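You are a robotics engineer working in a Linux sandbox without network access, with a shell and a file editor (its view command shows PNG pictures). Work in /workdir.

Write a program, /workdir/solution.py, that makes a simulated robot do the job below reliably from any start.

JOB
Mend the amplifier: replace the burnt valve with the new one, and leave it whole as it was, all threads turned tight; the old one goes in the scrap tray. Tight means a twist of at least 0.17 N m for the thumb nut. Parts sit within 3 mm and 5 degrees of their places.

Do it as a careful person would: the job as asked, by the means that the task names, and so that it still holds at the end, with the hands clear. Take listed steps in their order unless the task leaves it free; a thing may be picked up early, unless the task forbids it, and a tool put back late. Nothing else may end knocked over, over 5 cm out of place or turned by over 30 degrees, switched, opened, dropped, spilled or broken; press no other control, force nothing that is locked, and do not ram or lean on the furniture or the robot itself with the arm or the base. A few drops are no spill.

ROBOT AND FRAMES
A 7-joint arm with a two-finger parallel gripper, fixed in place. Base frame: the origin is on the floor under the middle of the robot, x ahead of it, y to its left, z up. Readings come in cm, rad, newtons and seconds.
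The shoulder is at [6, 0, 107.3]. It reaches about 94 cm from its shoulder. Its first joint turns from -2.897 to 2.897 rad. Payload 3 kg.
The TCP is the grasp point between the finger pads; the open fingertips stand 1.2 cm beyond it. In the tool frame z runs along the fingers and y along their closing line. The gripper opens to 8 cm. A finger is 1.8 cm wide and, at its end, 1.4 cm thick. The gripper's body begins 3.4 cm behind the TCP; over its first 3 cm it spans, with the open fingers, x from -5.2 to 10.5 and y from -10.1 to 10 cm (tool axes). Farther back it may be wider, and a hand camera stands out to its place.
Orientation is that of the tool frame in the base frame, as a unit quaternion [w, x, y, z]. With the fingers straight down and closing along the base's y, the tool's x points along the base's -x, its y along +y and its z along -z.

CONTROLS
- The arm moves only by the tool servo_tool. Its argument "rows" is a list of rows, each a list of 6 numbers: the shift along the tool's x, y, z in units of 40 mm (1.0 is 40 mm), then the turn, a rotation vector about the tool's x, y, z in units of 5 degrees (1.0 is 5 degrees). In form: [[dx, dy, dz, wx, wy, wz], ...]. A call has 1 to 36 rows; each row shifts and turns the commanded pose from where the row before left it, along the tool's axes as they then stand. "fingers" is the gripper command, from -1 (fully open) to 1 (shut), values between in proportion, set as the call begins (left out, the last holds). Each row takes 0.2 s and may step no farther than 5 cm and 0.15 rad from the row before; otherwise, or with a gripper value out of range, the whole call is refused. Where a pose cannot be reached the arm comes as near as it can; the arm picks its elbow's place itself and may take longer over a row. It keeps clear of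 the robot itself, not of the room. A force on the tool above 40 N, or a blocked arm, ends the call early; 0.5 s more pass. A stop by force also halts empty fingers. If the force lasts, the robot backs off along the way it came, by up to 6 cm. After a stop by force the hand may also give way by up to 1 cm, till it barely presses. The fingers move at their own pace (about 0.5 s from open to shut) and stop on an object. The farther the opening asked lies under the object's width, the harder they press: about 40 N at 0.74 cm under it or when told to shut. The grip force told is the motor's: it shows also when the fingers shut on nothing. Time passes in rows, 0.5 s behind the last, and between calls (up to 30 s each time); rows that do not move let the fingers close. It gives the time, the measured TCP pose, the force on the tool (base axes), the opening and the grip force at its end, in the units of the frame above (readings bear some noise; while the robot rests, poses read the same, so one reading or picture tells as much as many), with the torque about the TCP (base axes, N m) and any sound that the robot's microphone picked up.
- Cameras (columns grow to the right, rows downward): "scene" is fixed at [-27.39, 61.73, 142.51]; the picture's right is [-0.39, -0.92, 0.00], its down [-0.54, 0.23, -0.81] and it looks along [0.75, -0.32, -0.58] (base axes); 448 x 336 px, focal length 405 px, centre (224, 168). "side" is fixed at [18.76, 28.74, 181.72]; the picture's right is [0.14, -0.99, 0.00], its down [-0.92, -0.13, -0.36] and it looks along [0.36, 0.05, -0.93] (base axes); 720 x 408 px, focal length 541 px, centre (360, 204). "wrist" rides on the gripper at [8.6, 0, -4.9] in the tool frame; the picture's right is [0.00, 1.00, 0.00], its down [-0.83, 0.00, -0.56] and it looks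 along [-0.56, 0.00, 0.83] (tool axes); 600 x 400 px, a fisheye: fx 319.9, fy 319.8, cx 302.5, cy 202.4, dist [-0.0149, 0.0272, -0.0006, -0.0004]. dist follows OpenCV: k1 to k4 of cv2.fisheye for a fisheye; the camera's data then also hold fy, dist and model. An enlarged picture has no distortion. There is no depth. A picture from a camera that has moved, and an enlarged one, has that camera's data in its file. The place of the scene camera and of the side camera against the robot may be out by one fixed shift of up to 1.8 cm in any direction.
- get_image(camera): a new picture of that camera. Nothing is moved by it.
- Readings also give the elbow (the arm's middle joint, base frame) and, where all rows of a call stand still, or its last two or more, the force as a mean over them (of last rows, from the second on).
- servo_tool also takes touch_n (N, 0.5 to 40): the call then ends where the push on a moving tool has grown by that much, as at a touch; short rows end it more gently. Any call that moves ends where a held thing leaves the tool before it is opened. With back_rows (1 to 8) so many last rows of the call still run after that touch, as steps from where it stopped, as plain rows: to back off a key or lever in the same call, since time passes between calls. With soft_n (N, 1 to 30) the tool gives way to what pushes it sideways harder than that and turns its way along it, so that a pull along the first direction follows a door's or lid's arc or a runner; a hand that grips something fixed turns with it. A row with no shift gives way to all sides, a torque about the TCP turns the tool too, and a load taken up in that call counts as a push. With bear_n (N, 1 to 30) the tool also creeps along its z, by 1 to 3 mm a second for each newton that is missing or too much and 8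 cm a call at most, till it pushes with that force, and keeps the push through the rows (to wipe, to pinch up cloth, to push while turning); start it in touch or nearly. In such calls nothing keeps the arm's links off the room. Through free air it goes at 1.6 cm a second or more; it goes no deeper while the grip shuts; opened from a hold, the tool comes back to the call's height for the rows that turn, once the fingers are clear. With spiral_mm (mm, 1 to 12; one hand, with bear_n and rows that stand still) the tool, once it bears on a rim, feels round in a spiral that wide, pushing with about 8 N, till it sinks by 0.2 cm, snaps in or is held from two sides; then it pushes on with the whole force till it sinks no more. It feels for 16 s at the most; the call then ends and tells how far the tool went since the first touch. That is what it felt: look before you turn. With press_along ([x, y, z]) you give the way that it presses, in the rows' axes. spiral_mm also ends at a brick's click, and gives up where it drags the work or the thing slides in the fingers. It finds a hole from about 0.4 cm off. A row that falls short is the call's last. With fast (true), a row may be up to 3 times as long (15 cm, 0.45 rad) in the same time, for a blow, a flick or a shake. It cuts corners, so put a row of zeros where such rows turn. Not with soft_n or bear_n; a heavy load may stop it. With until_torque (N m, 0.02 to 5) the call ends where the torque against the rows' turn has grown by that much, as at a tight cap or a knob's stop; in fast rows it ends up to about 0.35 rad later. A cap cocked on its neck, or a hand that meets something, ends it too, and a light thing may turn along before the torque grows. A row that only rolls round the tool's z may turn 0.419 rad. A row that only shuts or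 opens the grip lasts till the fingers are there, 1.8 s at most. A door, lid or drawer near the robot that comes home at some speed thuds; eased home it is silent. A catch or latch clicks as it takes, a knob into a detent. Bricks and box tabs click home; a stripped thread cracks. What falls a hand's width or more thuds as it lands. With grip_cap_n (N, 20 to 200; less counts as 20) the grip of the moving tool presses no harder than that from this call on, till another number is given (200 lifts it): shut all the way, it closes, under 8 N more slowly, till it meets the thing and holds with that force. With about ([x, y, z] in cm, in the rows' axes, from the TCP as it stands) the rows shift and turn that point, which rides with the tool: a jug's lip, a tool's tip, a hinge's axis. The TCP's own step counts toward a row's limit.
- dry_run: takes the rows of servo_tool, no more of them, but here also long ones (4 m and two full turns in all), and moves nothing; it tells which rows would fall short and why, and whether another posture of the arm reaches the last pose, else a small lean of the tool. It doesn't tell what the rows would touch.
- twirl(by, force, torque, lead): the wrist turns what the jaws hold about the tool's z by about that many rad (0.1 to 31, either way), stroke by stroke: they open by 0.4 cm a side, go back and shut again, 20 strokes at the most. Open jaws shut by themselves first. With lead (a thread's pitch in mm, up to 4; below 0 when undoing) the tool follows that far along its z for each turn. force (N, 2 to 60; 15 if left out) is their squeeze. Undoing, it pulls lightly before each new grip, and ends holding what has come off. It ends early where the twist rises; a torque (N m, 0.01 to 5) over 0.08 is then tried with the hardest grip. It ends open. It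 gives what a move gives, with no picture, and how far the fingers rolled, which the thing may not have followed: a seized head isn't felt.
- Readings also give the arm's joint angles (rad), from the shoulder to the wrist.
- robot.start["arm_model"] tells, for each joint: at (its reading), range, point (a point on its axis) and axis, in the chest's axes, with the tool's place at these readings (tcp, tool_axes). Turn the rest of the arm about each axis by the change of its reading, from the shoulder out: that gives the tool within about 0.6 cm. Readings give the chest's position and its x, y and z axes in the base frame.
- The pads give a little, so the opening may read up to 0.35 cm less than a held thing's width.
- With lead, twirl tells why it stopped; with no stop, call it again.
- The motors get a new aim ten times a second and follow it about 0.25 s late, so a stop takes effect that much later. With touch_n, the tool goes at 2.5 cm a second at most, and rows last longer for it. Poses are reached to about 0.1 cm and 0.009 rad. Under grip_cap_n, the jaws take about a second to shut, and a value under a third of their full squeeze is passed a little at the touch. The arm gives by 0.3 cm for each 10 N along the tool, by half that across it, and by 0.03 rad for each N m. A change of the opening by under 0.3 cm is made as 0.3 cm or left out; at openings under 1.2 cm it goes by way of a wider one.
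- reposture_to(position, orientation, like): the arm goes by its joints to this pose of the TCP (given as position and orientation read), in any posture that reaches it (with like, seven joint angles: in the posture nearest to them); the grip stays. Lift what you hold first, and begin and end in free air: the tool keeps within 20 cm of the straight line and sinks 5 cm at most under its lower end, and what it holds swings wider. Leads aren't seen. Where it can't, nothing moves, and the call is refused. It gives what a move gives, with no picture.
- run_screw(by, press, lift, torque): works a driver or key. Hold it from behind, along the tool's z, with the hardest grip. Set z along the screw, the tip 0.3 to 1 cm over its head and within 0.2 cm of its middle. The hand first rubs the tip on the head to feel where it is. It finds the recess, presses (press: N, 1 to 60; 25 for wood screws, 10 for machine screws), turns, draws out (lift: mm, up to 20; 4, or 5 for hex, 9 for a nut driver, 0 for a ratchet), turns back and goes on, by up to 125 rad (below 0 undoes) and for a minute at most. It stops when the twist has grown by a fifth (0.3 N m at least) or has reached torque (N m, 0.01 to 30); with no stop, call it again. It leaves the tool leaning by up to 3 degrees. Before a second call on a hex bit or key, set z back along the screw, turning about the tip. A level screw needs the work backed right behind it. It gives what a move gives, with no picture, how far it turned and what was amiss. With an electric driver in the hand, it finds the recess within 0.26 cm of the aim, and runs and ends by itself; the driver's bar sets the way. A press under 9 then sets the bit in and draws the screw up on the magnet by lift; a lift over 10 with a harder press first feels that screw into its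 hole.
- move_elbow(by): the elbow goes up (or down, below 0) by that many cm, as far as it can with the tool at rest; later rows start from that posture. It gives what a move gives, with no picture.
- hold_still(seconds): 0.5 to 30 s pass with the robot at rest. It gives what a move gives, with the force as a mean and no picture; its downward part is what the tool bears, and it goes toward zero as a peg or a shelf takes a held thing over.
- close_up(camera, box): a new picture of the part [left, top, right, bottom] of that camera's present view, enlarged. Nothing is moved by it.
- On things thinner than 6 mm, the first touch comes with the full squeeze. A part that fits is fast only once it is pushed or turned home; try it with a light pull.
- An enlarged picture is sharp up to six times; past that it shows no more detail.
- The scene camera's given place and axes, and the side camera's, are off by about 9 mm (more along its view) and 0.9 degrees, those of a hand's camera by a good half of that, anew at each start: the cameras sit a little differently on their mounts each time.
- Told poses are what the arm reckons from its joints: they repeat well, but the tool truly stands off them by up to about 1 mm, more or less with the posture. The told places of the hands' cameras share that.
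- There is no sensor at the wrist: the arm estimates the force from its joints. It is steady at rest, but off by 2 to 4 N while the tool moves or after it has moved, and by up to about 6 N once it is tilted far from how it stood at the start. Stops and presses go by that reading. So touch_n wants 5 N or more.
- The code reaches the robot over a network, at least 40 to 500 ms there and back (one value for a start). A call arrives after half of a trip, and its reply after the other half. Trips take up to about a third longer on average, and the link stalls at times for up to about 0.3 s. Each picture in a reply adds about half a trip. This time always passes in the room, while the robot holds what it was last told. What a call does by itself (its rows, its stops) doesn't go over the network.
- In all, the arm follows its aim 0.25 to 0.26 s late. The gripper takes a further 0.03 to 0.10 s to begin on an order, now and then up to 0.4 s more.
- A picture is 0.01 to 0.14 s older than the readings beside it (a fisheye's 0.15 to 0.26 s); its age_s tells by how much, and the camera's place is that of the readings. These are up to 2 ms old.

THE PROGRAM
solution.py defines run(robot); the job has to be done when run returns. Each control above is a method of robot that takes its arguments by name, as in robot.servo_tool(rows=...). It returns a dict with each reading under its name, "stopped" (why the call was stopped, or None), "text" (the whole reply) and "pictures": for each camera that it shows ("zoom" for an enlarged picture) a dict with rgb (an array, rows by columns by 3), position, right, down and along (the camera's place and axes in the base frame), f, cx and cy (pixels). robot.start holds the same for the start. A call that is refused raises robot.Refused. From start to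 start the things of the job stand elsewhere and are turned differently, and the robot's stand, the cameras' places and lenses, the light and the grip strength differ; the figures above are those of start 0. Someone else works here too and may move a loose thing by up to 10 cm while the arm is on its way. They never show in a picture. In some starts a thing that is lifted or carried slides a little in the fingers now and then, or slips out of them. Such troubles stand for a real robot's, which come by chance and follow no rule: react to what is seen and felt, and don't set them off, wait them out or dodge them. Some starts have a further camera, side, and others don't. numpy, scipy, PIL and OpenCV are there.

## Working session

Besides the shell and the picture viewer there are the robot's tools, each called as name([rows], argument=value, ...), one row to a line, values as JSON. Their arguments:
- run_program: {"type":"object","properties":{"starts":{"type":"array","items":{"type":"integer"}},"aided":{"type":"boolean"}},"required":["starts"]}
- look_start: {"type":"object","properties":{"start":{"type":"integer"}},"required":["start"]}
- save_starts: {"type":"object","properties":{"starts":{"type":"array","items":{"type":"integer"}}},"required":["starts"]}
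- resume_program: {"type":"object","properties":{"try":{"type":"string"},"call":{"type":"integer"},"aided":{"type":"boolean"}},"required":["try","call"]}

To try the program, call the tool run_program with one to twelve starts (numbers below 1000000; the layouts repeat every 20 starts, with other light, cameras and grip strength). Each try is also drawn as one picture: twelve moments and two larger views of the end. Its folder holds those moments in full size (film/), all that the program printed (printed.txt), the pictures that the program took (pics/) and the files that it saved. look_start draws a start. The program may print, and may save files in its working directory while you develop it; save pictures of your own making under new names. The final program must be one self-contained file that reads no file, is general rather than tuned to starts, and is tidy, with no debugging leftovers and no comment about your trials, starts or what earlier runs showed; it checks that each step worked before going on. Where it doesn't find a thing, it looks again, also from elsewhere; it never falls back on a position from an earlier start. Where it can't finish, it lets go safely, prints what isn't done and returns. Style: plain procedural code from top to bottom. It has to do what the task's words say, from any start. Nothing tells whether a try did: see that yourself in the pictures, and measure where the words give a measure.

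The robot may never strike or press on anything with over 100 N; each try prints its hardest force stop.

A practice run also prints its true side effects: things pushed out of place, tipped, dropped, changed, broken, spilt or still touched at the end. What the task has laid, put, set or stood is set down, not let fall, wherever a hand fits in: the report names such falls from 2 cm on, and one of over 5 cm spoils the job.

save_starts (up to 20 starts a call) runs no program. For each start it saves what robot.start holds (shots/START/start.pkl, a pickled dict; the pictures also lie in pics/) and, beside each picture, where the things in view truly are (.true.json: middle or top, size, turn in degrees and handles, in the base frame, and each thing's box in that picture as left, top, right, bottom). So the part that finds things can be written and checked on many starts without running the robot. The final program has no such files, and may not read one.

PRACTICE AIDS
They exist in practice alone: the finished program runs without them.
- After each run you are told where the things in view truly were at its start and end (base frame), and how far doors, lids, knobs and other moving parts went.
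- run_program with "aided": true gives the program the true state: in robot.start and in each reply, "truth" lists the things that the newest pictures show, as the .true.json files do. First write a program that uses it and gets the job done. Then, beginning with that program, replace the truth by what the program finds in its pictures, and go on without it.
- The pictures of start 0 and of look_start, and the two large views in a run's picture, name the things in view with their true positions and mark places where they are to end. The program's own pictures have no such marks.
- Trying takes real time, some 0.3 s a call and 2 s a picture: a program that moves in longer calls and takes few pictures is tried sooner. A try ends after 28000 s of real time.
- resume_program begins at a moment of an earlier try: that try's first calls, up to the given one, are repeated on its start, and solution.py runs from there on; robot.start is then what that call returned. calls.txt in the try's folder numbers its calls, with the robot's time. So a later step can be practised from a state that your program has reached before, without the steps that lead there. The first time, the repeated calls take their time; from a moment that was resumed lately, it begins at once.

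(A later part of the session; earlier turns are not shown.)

View /workdir/tmp/m.png

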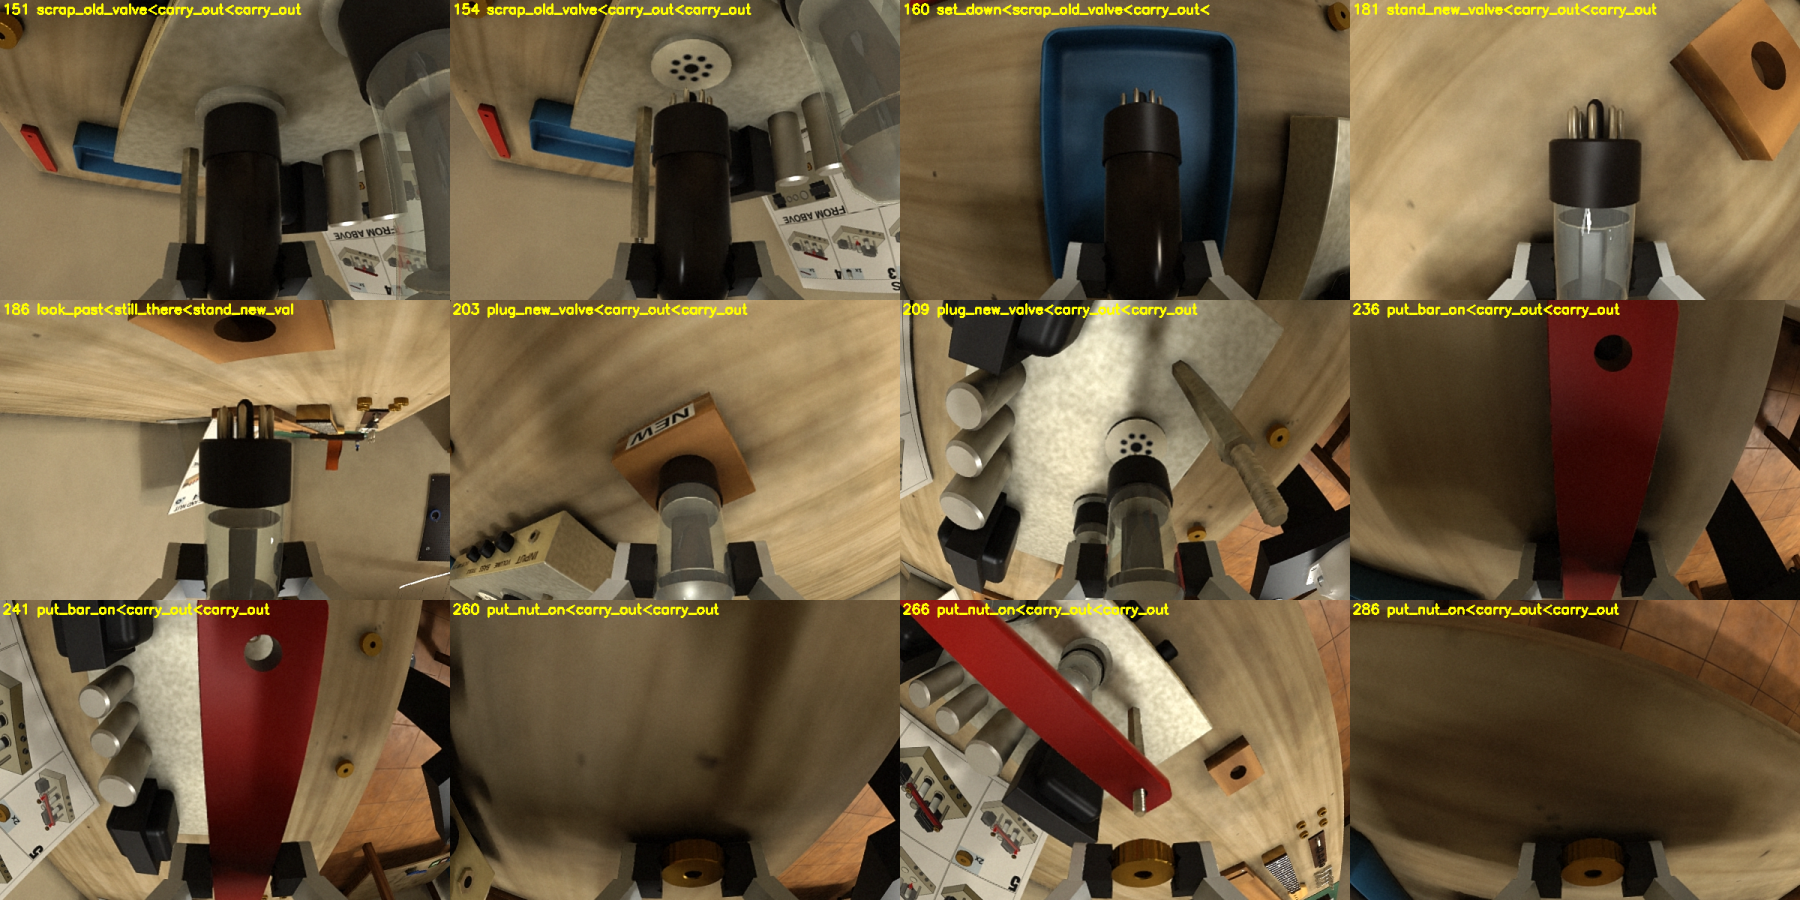

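```bash
cd /workdir && ls dev dev/src tmp && wc -l dev/src/* && cat dev/build.sh dev/resume.sh dev/debug.py
```

```text
dev:
base.py
build.sh
debug.py
layouts.py
lib.py
log.sh
mont.py
pics.py
resume.sh
show.sh
src
tools.py

dev/src:
10_core.py
20_camera.py
30_plan.py
40_look.py
50_handle.py

tmp:
all_scene_0.png
all_side_0.png
all_side_8.png
all_wrist_0.png
calib.pkl
layouts.pkl
m.png
resume.py
t1.py
t10.py
t2.py
t3.py
t4.py
t5.py
t6.py
t7.py
t8.py
t9.py
x1.py
  262 dev/src/10_core.py
  220 dev/src/20_camera.py
  118 dev/src/30_plan.py
  229 dev/src/40_look.py
  457 dev/src/50_handle.py
 1286 total
#!/bin/bash
# usage: build.sh [dev [extra.py]] | final
cd /workdir
if [ "$1" = final ]; then
  cat dev/src/*.py | grep -v '^\s*dbg(' > solution.py
else
  cat dev/src/*.py $2 dev/debug.py > solution.py
fi
python3 -m py_compile solution.py
#!/bin/bash
# usage: resume.sh rundir stateindex [extra.py] -> builds solution.py that resumes there; prints the call number
cd /workdir
python3 - "$1" "$2" <<'P'
import sys,pickle,base64,zlib
b=open('%s/state_%02d.pkl'%(sys.argv[1],int(sys.argv[2])),'rb').read()
open('tmp/resume.py','w').write('\nimport base64, zlib\nRESUME = zlib.decompress(base64.b64decode(%r))\n'%base64.b64encode(zlib.compress(b)))
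print('call',pickle.loads(b)['n'])
P
cat dev/src/*.py $3 tmp/resume.py dev/debug.py > solution.py; python3 -m py_compile solution.py


# ======== development only
_logfile = open("log.txt", "w")
def dbg(*a):
    print(*a, file=_logfile, flush=True)

class _Log:
    def __init__(self, robot):
        self._r = robot; self.Refused = robot.Refused; self.start = robot.start; self.n = 0; self.saved = 0
    def __getattr__(self, name):
        f = getattr(self._r, name)
        def call(**kw):
            import sys
            fr, who = sys._getframe(1), []
            while fr and len(who) < 12:
                if fr.f_code.co_name not in ("servo", "move", "call", "_run", "run", "<module>", "<lambda>"): who.append(fr.f_code.co_name)
                if fr.f_code.co_name == "run": break
                fr = fr.f_back
            full = "<".join(who); who = "<".join([w for w in who if w not in ("go", "carry_out", "look_past")][:3])
            try:
                r = f(**kw)
            except Exception as e:
                self.n += 1
                dbg("   #%d %s REFUSED %s [%s]" % (self.n, name, e, who)); raise
            self.n += 1
            if "truth" in r: S.truth = r["truth"]
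            if "position" in r:
                p = np.array(r["position"])
                b = np.round(on_bench(p), 2).tolist() if hasattr(S, "origin") else p
                o = {k: (len(v) if k == "rows" else round(v, 2) if isinstance(v, float) else v) for k, v in kw.items() if k not in ("like", "position", "orientation")}
                dbg("   #%d %.0fs %s %s -> %s F%s Mz%.2f w%.2f g%.0f q%s %s %s [%s]" % (self.n, r["t"], name[:6], o, b, r["ft_force"], r["moment"][2], r["gripper_width"], r["grip_force"], np.round(r["joint angles"], 2).tolist(), (r["stopped"] or "")[:110], r.get("heard") or "", who))
            else:
                dbg("   #%d %s %s [%s]" % (self.n, name, {k: v for k, v in kw.items() if k != "rows"}, who))
                if r.get("pictures"):
                    import pickle
                    pic = dict(next(iter(r["pictures"].values())))
                    pic["rgb"] = cv2.imencode(".png", pic["rgb"])[1].tobytes()
                    st = {k: v for k, v in vars(S).items() if k not in ("robot", "reading", "views", "maps")}
                    st["reading"] = {k: v for k, v in getattr(S, "reading", {}).items() if k != "pictures"}
                    st["who"] = full
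                    pickle.dump((pic, st), open("p%03d.pkl" % self.n, "wb"))
            return r
        return call

_run = run
def run(robot):
    _run(_Log(robot))

# resume support: the state is saved before each top-level step
import pickle as _pk, sys as _sys
_SORTS = {k: v for k, v in globals().items() if isinstance(v, SimpleNamespace) and hasattr(v, "outline")}
_carry_out, _depth, _index = carry_out, [0], [0]
def carry_out(step, *a):
    if _depth[0] == 0:
        _index[0] += 1
        if "RESUME" in globals():
            st = _pk.loads(RESUME)
            if _index[0] < st["index"]: return
            if _index[0] == st["index"]:
                vars(S).update(st["S"]); S.robot.n = st["n"]
                for it in list(S.things.values()) + ([S.grip] if hasattr(S, "grip") else []):
                    it.sort = [v for v in _SORTS.values() if np.allclose(v.half, it.sort.half) and v.outline[0].colour == it.sort.outline[0].colour][0]
        _pk.dump({"index": _index[0], "n": S.robot.n, "S": {k: v for k, v in vars(S).items() if k not in ("robot", "reading")}}, open("state_%02d.pkl" % _index[0], "wb"))
        dbg("=== STATE", _index[0], "call", S.robot.n)
    _depth[0] += 1
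    try:
        return _carry_out(step, *a)
    finally:
        _depth[0] -= 1
if "RESUME" in globals():
    read_arm_model = lambda start: None
    _run0 = run
    def run(robot):
        robot.start.setdefault("pictures", {})
        robot.start["pictures"] = {"wrist": {"position": [0, 0, 0]}}
        _run0(robot)
```

```bash
cd /workdir && cat dev/src/10_core.py dev/src/20_camera.py
```

```text
"""Replace the burnt valve of the amplifier and put the amplifier together again.

Lengths are in cm and angles in rad. "Bench" coordinates (u, v, z) have their origin on the table
under the middle of the retainer bar, with u along the bar and v toward the amplifier's back.
"""
import itertools
import math
from types import SimpleNamespace

import cv2
import numpy as np
from scipy import ndimage
from scipy.optimize import least_squares, minimize
from scipy.spatial import cKDTree
from scipy.spatial.transform import Rotation

UP = np.array([0.0, 0.0, 1.0])
DEG = math.pi / 180
STILL = [0.0] * 6

# The amplifier, with heights over the table. A box is (low corner, high corner).
STUD_U, SOCKET_U = 9.2, 3.6
CHASSIS_TOP, VALVE_TOP, BAR_TOP, NUT_TOP = 5.5, 13.7, 14.9, 16.2
AMPLIFIER = [((-15, -4.2, 0), (15, 12.5, CHASSIS_TOP)),
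             ((-8.2, -5.9, 1.6), (3.6, -4.2, 3.8)),  # knobs
             ((-13.6, 5.7, 5.5), (-5.4, 12.2, 12.4)), ((7.2, 6, 5.5), (13.4, 12, 11)),  # transformers
             ((-5, 7.2, 5.5), (6.6, 11, 12.5)),  # capacitors
             ((-9.6, -0.4, 5.5), (-8.8, 0.4, 16.3)), ((8.8, -0.4, 5.5), (9.6, 0.4, 16.3))]  # studs
BEHIND = np.array([(u, 14 + 0.36 * z, z) for u in range(-32, 33) for z in range(0, 28)])  # the leaflet's room

# The loose things. Places on a valve are counted from its middle toward its pins.
VALVE_END, VALVE_NECK, VALVE_FOOT, GLASS_RADIUS, BASE_RADIUS = 4.55, 0.95, 3.15, 1.45, 1.6
VALVE_SIZE, NUT_SIZE, BAR_SIZE = (9.1, 3.1, 3.1), (2.5, 2.5, 1.3), (21.2, 2.4, 1.0)
HOLDER_SIZE, TRAY_SIZE, TRAY_FLOOR = (6.0, 6.0, 2.2), (16.0, 11.0, 3.0), 0.4

S = SimpleNamespace()  # the robot, its last reading and what has been found so far


class Mishap(Exception):
    """Something went otherwise than planned; the step looks again and has another go."""


class Trouble(Exception):
    """A step cannot be finished."""


# ---------------------------------------------------------------- geometry

def unit(v):
    v = np.asarray(v, float)
    return v / np.linalg.norm(v)


def wrap(angle):
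    return (angle + math.pi) % (2 * math.pi) - math.pi


def level(heading):
    return np.array([math.cos(heading), math.sin(heading), 0.0])


def heading_of(v):
    return math.atan2(v[1], v[0])


def turn(vector):
    return Rotation.from_rotvec(vector).as_matrix()


def turn_between(a, b):
    """The rotation vector, in the axes of frame a, that takes it to frame b."""
    return Rotation.from_matrix(a.T @ b).as_rotvec()


def hand(heading, pitch=0.0, roll=0.0):
    """Fingers down with the camera looking toward heading; pitch leans the fingers that way."""
    ahead = level(heading)
    upright = np.column_stack([-ahead, np.cross(UP, ahead), -UP])
    return upright @ turn([0, -pitch, 0]) @ turn([roll, 0, 0])


def bench(u, v, z):
    return S.origin + S.axes @ [u, v, z]


def on_bench(points):
    """Bench coordinates of base-frame points."""
    return (points - S.origin) @ S.axes


def apart(a, b):
    """The level distance between points."""
    return np.linalg.norm((a - b)[..., :2], axis=-1)


# ---------------------------------------------------------------- the arm's kinematics

def read_arm_model(start):
    model = start["arm_model"]
    chest = np.array(start["chest position"], float)
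    S.joint_zero = np.array(model["at"])
    S.joint_low, S.joint_high = np.array(model["range"]).T
    S.joint_points = np.array(model["point"]) + chest
    S.joint_axes = np.array([unit(a) for a in model["axis"]])
    S.tool_zero = (np.array(model["tcp"]) + chest, np.array(model["tool_axes"]).T)
    S.shoulder = S.joint_points[0]


def forward(q):
    """Tool position and frame at joint angles q, with each joint's point and axis."""
    turns = turn(S.joint_axes * (q - S.joint_zero)[:, None])
    frame, shift = np.eye(3), np.zeros(3)
    points, axes = np.zeros((7, 3)), np.zeros((7, 3))
    for i in range(7):
        points[i] = frame @ S.joint_points[i] + shift
        axes[i] = frame @ S.joint_axes[i]
        frame = frame @ turns[i]
        shift = points[i] - frame @ S.joint_points[i]
    return frame @ S.tool_zero[0] + shift, frame @ S.tool_zero[1], points, axes


def inverse(position, frame, q, steps=25):
    """Joint angles near q that reach the pose, with the elbow kept high; None if there are none."""
    q = np.array(q, float)
    for step in range(steps):
        p, R, points, axes = forward(q)
        error = np.concatenate([(position - p) / 30, R @ turn_between(R, frame)])
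        if step > 1 and np.linalg.norm(error) < 0.004:
            return q
        jacobian = np.vstack([np.cross(axes, p - points).T / 30, axes.T])
        inverted = jacobian.T @ np.linalg.inv(jacobian @ jacobian.T + 1e-3 * np.eye(6))
        wish = np.zeros(7)
        wish[2] = -0.5 * q[2] if step < steps - 8 else 0.0
        change = inverted @ error + wish - inverted @ (jacobian @ wish)
        change *= min(1.0, 0.4 / max(np.abs(change).max(), 1e-9))
        q = np.clip(q + change, S.joint_low, S.joint_high)
    return None


def easy_heading(position):
    """The heading that puts the last joint in the middle of its range."""
    return heading_of(position - S.shoulder) - (S.joint_low[6] + S.joint_high[6]) / 2


def split(position, frame, near=None):
    """A frame as lean from upright and heading, the heading within half a turn of near or the easy one."""
    axis = np.cross(-UP, frame[:, 2])
    lean = axis / max(np.linalg.norm(axis), 1e-9) * math.acos(np.clip(-frame[2, 2], -1, 1))
    near = easy_heading(position) if near is None else near
    return lean, near + wrap(heading_of(-(turn(-lean) @ frame)[:, 0]) - near)


def present_heading():
    return split(*S.aim, near=heading_of(S.position - S.shoulder) - S.joints[6])[1]


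def path(start, goal, step=4.0):
    """Poses along a straight line that turn the hand, from how it is turned now, the way its last joint allows."""
    (p0, R0), (p1, R1) = start, goal
    (lean0, heading0), (lean1, heading1) = split(p0, R0, present_heading()), split(p1, R1)
    if abs(wrap(heading1 - heading0)) < 0.2 and apart(p0, p1) < 3:
        heading1 = heading0 + wrap(heading1 - heading0)
    angle = np.linalg.norm(lean1 - lean0) + abs(heading1 - heading0)
    count = max(1, math.ceil(np.linalg.norm(p1 - p0) / step), math.ceil(angle / 0.14))
    return [(p0 + (p1 - p0) * s,
             turn(lean0 + (lean1 - lean0) * s) @ hand(heading0 + (heading1 - heading0) * s))
            for s in np.arange(1, count + 1) / count]


def posture(position, frame):
    """Joint angles for a pose that is leaned into from an upright hand; None if out of reach."""
    lean, heading = split(position, frame)
    bearing = heading_of(position - S.shoulder)
    q = np.array([bearing, 0.5, 0.0, 1.9, 0.0, 0.8, np.clip(bearing - heading, S.joint_low[6], S.joint_high[6])])
    count = 1 + int(np.linalg.norm(lean) / 0.3)
    for s in np.arange(1, count + 1) / count:
        reached = inverse(position, turn(lean * s) @ hand(heading), q)
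        q = q if reached is None else reached
    return reached


# ---------------------------------------------------------------- moving

def take_reading(reply):
    w, x, y, z = reply["orientation"]
    S.reading = reply
    S.position = np.array(reply["position"], float)
    S.frame = Rotation.from_quat([x, y, z, w]).as_matrix()
    S.force = np.array(reply.get("mean force") or reply["ft_force"], float)
    S.joints, S.width = np.array(reply["joint angles"]), reply["gripper_width"]
    S.stopped = reply["stopped"] or ""
    S.heard += str(reply.get("heard") or "")
    return reply


def aim_at_reading():
    """Take the measured pose for the commanded one, after a call that moved that by itself."""
    S.aim = (S.position.copy(), S.frame.copy())


def servo(rows, **options):
    take_reading(S.robot.servo_tool(rows=[[float(x) for x in row] for row in rows], **options))
    if S.holding and S.width < 0.6:
        name, S.holding = S.holding, None
        aim_at_reading()
        raise Mishap(f"the {name} slipped out of the fingers")


def move(position, frame=None, step=4.0, loaded=False, **options):
    """Go straight to a pose; False if the move was stopped. loaded: the hand may end under load."""
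    goal = (np.asarray(position, float), S.aim[1] if frame is None else frame)
    poses = [S.aim] + path(S.aim, goal, step)
    rows = [[*(R0.T @ (p1 - p0) / 4.0), *(turn_between(R0, R1) / (5 * DEG))]
            for (p0, R0), (p1, R1) in zip(poses, poses[1:])]
    for first in range(0, len(rows), 36):
        servo(rows[first:first + 36], **options)
        if S.stopped:
            aim_at_reading()
            return False
        p, R = poses[min(first + 36, len(rows))]
        if np.linalg.norm(S.position - p) > 1.2 or np.linalg.norm(turn_between(R, S.frame)) > 0.1:
            aim_at_reading()
            raise Mishap("the arm fell short of a pose")
    S.aim = goal
    if not loaded:
        shift, twist = S.position - goal[0], turn_between(goal[1], S.frame)
        share = 1.0 if np.linalg.norm(shift) > 0.2 or np.linalg.norm(twist) > 0.02 else 0.25
        S.aim = (goal[0] + share * shift, goal[1] @ turn(share * twist))
    return True


def go(position, frame=None, step=4.0):
    """A move through free air, which has to arrive."""
    if not move(position, frame, step):
        raise Mishap(f"a move was stopped: {S.stopped}")


def rise(height):
    go(S.aim[0] + height * UP, step=1.5)


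def feel(position, expected=None, step=0.15):
    """Creep to a position; True if a touch came first. One away from the expected height is tried twice."""
    heights = [] if expected is None else [expected]
    for _ in range(8):
        if move(position, step=step, touch_n=6):
            return False
        if any(abs(S.position[2] - z) < 0.12 for z in heights):
            break
        heights.append(S.position[2])
    return True


def fingers(width):
    """Open the fingers to a width, or shut them with 0."""
    if width:
        S.holding = None
    servo([STILL], fingers=float(np.clip(1 - width / 4.0, -1, 1)))


def rest():
    take_reading(S.robot.hold_still(seconds=0.5))


# ---------------------------------------------------------------- pictures

def view_of(picture):
    """A picture's camera, and measures of its colours that do not depend on the light's strength."""
    logs = np.log(cv2.GaussianBlur(picture["rgb"].astype(np.float32), (0, 0), 0.8) + 4)
    warm, cool = logs[..., 0] - logs[..., 1], logs[..., 2] - logs[..., 1]
    warmer, cooler = warm - S.wood[0], cool - S.wood[1]
    return SimpleNamespace(
        position=np.array(picture["position"], float),
        axes=np.array([picture["right"], picture["down"], picture["along"]], float),
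        focal=np.array([picture["f"], picture.get("fy", picture["f"])], float),
        centre=np.array([picture["cx"], picture["cy"]], float),
        dist=picture.get("dist"), hidden=np.zeros(warm.shape, np.uint8),
        colours={"warm": warm, "cool": cool, "dark": -2 * logs[..., 1],
                 "red": ramp(warm, 0.4, 1.2),
                 "brass": ramp(cool, -0.55, -1.1) * ramp(warm, 1.1, 0.6),
                 "orange": ramp(warmer, 0.0, 0.16),
                 "grey": ramp(cooler - warmer, 0.0, 0.45),
                 "blue": ramp(cool - warm, -0.3, 0.4),
                 "wood": ramp(np.hypot(warmer, cooler / 2), 0.15, 0.08)})


def ramp(values, none, full):
    return np.clip((values - none) / (full - none), 0, 1)


def corrected(view, frame, error):
    """The view from where the wrist camera truly sits; error is its shift and turn in the tool frame."""
    view = SimpleNamespace(**vars(view))
    view.position = view.position + frame @ error[:3]
    view.axes = view.axes @ turn(frame @ error[3:]).T
    return view


def bent(view, angle):
    return angle * np.polyval([*view.dist[::-1], 1.0], angle ** 2)


def project(view, points):
    """Pixels (column, row) at which points are seen."""
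    seen = (points - view.position) @ view.axes.T
    off = np.maximum(np.hypot(seen[..., 0], seen[..., 1]), 1e-9)
    if view.dist is None:
        scale = 1 / np.maximum(seen[..., 2], 1e-3)
    else:
        scale = bent(view, np.minimum(np.arctan2(off, seen[..., 2]), 1.7)) / off
    return view.centre + view.focal * seen[..., :2] * scale[..., None]


def ray(view, pixel):
    flat = (np.asarray(pixel, float) - view.centre) / view.focal
    off = max(np.linalg.norm(flat), 1e-9)
    angle = math.atan(off)
    if view.dist is not None:
        angles = np.linspace(0, 1.5, 600)
        angle = np.interp(off, bent(view, angles), angles)
    return np.array([*(flat / off * math.sin(angle)), math.cos(angle)]) @ view.axes


def at_height(view, pixel, z):
    way = ray(view, pixel)
    return view.position + way * (z - view.position[2]) / way[2]


def sample(view, colour, points):
    """A colour measure where points are seen; NaN where they are hidden or out of the picture."""
    where = np.moveaxis(project(view, points), -1, 0)[::-1]
    values = ndimage.map_coordinates(view.colours[colour], where, order=1, cval=np.nan)
    return np.where(ndimage.map_coordinates(view.hidden, where, order=0), np.nan, values)


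def hide(view, points):
    """Leave out the part of the picture that a convex body covers."""
    pixels = np.clip(project(view, points), -1e4, 1e4).astype(np.int32)
    cv2.fillConvexPoly(view.hidden, cv2.convexHull(pixels), 1)


def blobs(mask, least):
    """The connected parts of a mask, largest first, each as an array of (row, column)."""
    labels, _ = ndimage.label(mask)
    parts = [np.argwhere(labels[box] == i + 1) + [box[0].start, box[1].start]
             for i, box in enumerate(ndimage.find_objects(labels))]
    return sorted((part for part in parts if len(part) >= least), key=len, reverse=True)


def square(half, step):
    """A level grid of offsets."""
    ticks = step * np.arange(-round(half / step), round(half / step) + 1)
    return np.stack([*np.meshgrid(ticks, ticks, indexing="ij"), np.zeros((len(ticks),) * 2)], axis=-1)


def box_points(low, high, step=0.7):
    """Points all over the faces of a box."""
    ticks = [np.linspace(a, b, math.ceil((b - a) / step) + 1) for a, b in zip(low, high)]
    points = np.stack(np.meshgrid(*ticks), axis=-1).reshape(-1, 3)
    return points[(np.isclose(points, low) | np.isclose(points, high)).any(axis=1)]


# ---------------------------------------------------------------- outlines
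# An outline is a list of edges in a thing's own frame, whose origin is the thing's middle. An edge has
# points, normals that lead out of its colour, and the height of a wall of that colour below it.

def arc(colour, centre, radius, count, span=(0, 2 * math.pi), wall=0.0, outward=1):
    angles = span[0] + (np.arange(count) + 0.5) * (span[1] - span[0]) / count
    normals = np.column_stack([np.cos(angles), np.sin(angles), 0 * angles])
    return SimpleNamespace(colour=colour, points=centre + radius * normals, normals=outward * normals, wall=wall)


def line(colour, start, end, count, z=0.0, wall=0.0):
    """A straight edge with the colour on its left."""
    start, end = np.array([*start, z]), np.array([*end, z])
    points = start + (np.arange(count)[:, None] + 0.5) / count * (end - start)
    normals = np.tile(np.cross(unit(end - start), UP), (count, 1))
    return SimpleNamespace(colour=colour, points=points, normals=normals, wall=wall)


def band(x, radius, count, outward):
    """The edge of a valve's dark base where it crosses the valve's upper side."""
    angles = np.linspace(-1.0, 1.0, count)
    points = np.column_stack([x + 0 * angles, radius * np.sin(angles), radius * np.cos(angles)])
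    return SimpleNamespace(colour="dark", points=points, normals=np.tile([outward, 0, 0], (count, 1)), wall=0.0)


def block_outline(colour, size, counts):
    x, y, z = np.array(size) / 2
    sides = [((-0.9 * x, -y), (0.9 * x, -y)), ((x, -0.7 * y), (x, 0.7 * y)),
             ((0.9 * x, y), (-0.9 * x, y)), ((-x, 0.7 * y), (-x, -0.7 * y))]
    return [line(colour, *side, counts[i % 2], z, size[2]) for i, side in enumerate(sides)]


def valve_outline(glass):
    dome = GLASS_RADIUS - VALVE_END
    return [line(glass, (dome, -GLASS_RADIUS), (VALVE_NECK, -GLASS_RADIUS), 9),
            line(glass, (VALVE_NECK, GLASS_RADIUS), (dome, GLASS_RADIUS), 9),
            arc(glass, (dome, 0, 0), GLASS_RADIUS, 8, (math.pi / 2, 1.5 * math.pi)),
            line("dark", (VALVE_NECK, -BASE_RADIUS), (VALVE_FOOT, -BASE_RADIUS), 4),
            line("dark", (VALVE_FOOT, BASE_RADIUS), (VALVE_NECK, BASE_RADIUS), 4),
            band(VALVE_FOOT, BASE_RADIUS, 6, 1)]


def kind(size, outline, repeat):
    """A sort of thing: its size as it lies, its outline from above, and the turn that repeats that."""
    half = np.array(size) / 2
    return SimpleNamespace(half=half, outline=outline, repeat=repeat, points=box_points(-half, half))


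NEW_VALVE = kind(VALVE_SIZE, valve_outline("grey") + [band(VALVE_NECK, BASE_RADIUS, 6, -1)], 2 * math.pi)
OLD_VALVE = kind(VALVE_SIZE, valve_outline("dark"), 2 * math.pi)
HOLDER = kind(HOLDER_SIZE, block_outline("orange", HOLDER_SIZE, (8, 8)), math.pi / 2)
TRAY = kind(TRAY_SIZE, block_outline("blue", TRAY_SIZE, (12, 8)), math.pi)
BAR = kind(BAR_SIZE, block_outline("red", BAR_SIZE, (14, 5)), math.pi)
NUT = kind(NUT_SIZE, [arc("brass", NUT_SIZE[2] / 2 * UP, NUT_SIZE[0] / 2, 24, wall=NUT_SIZE[2]),
                      arc("brass", NUT_SIZE[2] / 2 * UP, 0.38, 12, outward=-1)], 0.0)
STANDING_VALVE = kind(VALVE_SIZE[::-1], [arc("grey", 3.1 * UP, GLASS_RADIUS, 24, wall=6.2)], 0.0)
TRAY.points = TRAY.points[np.isclose(np.abs(TRAY.points), TRAY.half)[:, :2].any(axis=1)]  # its walls alone
BORE = [arc("dark", HOLDER_SIZE[2] / 2 * UP, 1.15, 24)]


def edge_pairs(view, edge, position, frame, gap):
    """Offsets from a thing's middle to points just inside and just outside one of its edges."""
    eye = (view.position - position) @ frame
    facing = ((eye - edge.points) * edge.normals).sum(axis=1) > 0
    points = edge.points - edge.wall * facing[:, None] * UP
    return np.array([points - gap * edge.normals, points + gap * edge.normals]) @ frame.T


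def contrast(view, outline, position, frame, gap=0.3):
    """How well an outline at a pose fits the picture: about 0.9 for a perfect fit."""
    rises = np.concatenate([np.subtract(*sample(view, edge.colour,
                                                position + edge_pairs(view, edge, position, frame, gap)))
                            for edge in outline])
    return np.nansum(np.tanh(1.5 * rises)) / (0.4 * len(rises) + 0.6 * np.isfinite(rises).sum())


def climb(score, start, steps):
    """The nearest peak of a score, sought with first steps of the given sizes."""
    simplex = np.vstack([start, start + np.diag(steps)])
    return minimize(lambda x: -score(x), start, method="Nelder-Mead",
                    options={"initial_simplex": simplex, "xatol": 0.003, "fatol": 1e-3}).x


def settle(view, outline, pose_at, start, steps):
    """The numbers near start at which pose_at puts an outline best on the picture, and that fit."""
    x, steps = np.array(start, float), np.array(steps)
    for share, gaps in ((1.0, (0.35, 0.18)), (0.3, (0.18, 0.07))):
        x = climb(lambda x: sum(contrast(view, outline, *pose_at(x), gap) for gap in gaps), x, share * steps)
    return x, contrast(view, outline, *pose_at(x))


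def match(view, sort, centre, reach, allowed=None):
    """The best place for a thing that lies level with its middle at the centre's height and within
    reach of that: position, frame and fit."""
    step = 0.25
    edge = math.ceil((np.linalg.norm(sort.half[:2]) + sort.half[2] + 0.5) / step)
    grid = centre + square(reach + edge * step, step)
    maps = {part.colour: sample(view, part.colour, grid).astype(np.float32) for part in sort.outline}
    places = grid[edge:-edge, edge:-edge]
    size, best = len(places), (-np.inf, centre, 0.0)
    barred = 0.0 if allowed is None else 2.0 * ~allowed(places)
    slant = (centre - view.position) / (centre - view.position)[2]
    for heading in np.arange(0, sort.repeat + 1e-6, min(0.2, 2.5 / edge)):
        total, seen, count = 0.0, 0.0, 0
        for part in sort.outline:
            pairs = edge_pairs(view, part, centre, turn(heading * UP), 0.35)
            cells = np.round((pairs - pairs[..., 2:] * slant) / step).astype(int).clip(-edge, edge) + edge
            for (i, j, _), (k, m, _) in zip(*cells):
                rise = maps[part.colour][i:i + size, j:j + size] - maps[part.colour][k:k + size, m:m + size]
                valid = np.isfinite(rise)
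                total, seen, count = total + np.where(valid, np.tanh(1.5 * rise), 0), seen + valid, count + 1
        fits = total / (0.4 * count + 0.6 * seen) - barred
        if fits.max() > best[0]:
            best = (fits.max(), places.reshape(-1, 3)[fits.argmax()], heading)

    def pose_at(x):
        return np.array([x[0], x[1], centre[2]]), turn(x[2] * UP)

    x, fit = settle(view, sort.outline, pose_at, [*best[1][:2], best[2]], [0.2, 0.2, 0.05])
    return *pose_at(x), fit if best[0] > 0 else 0.0
```

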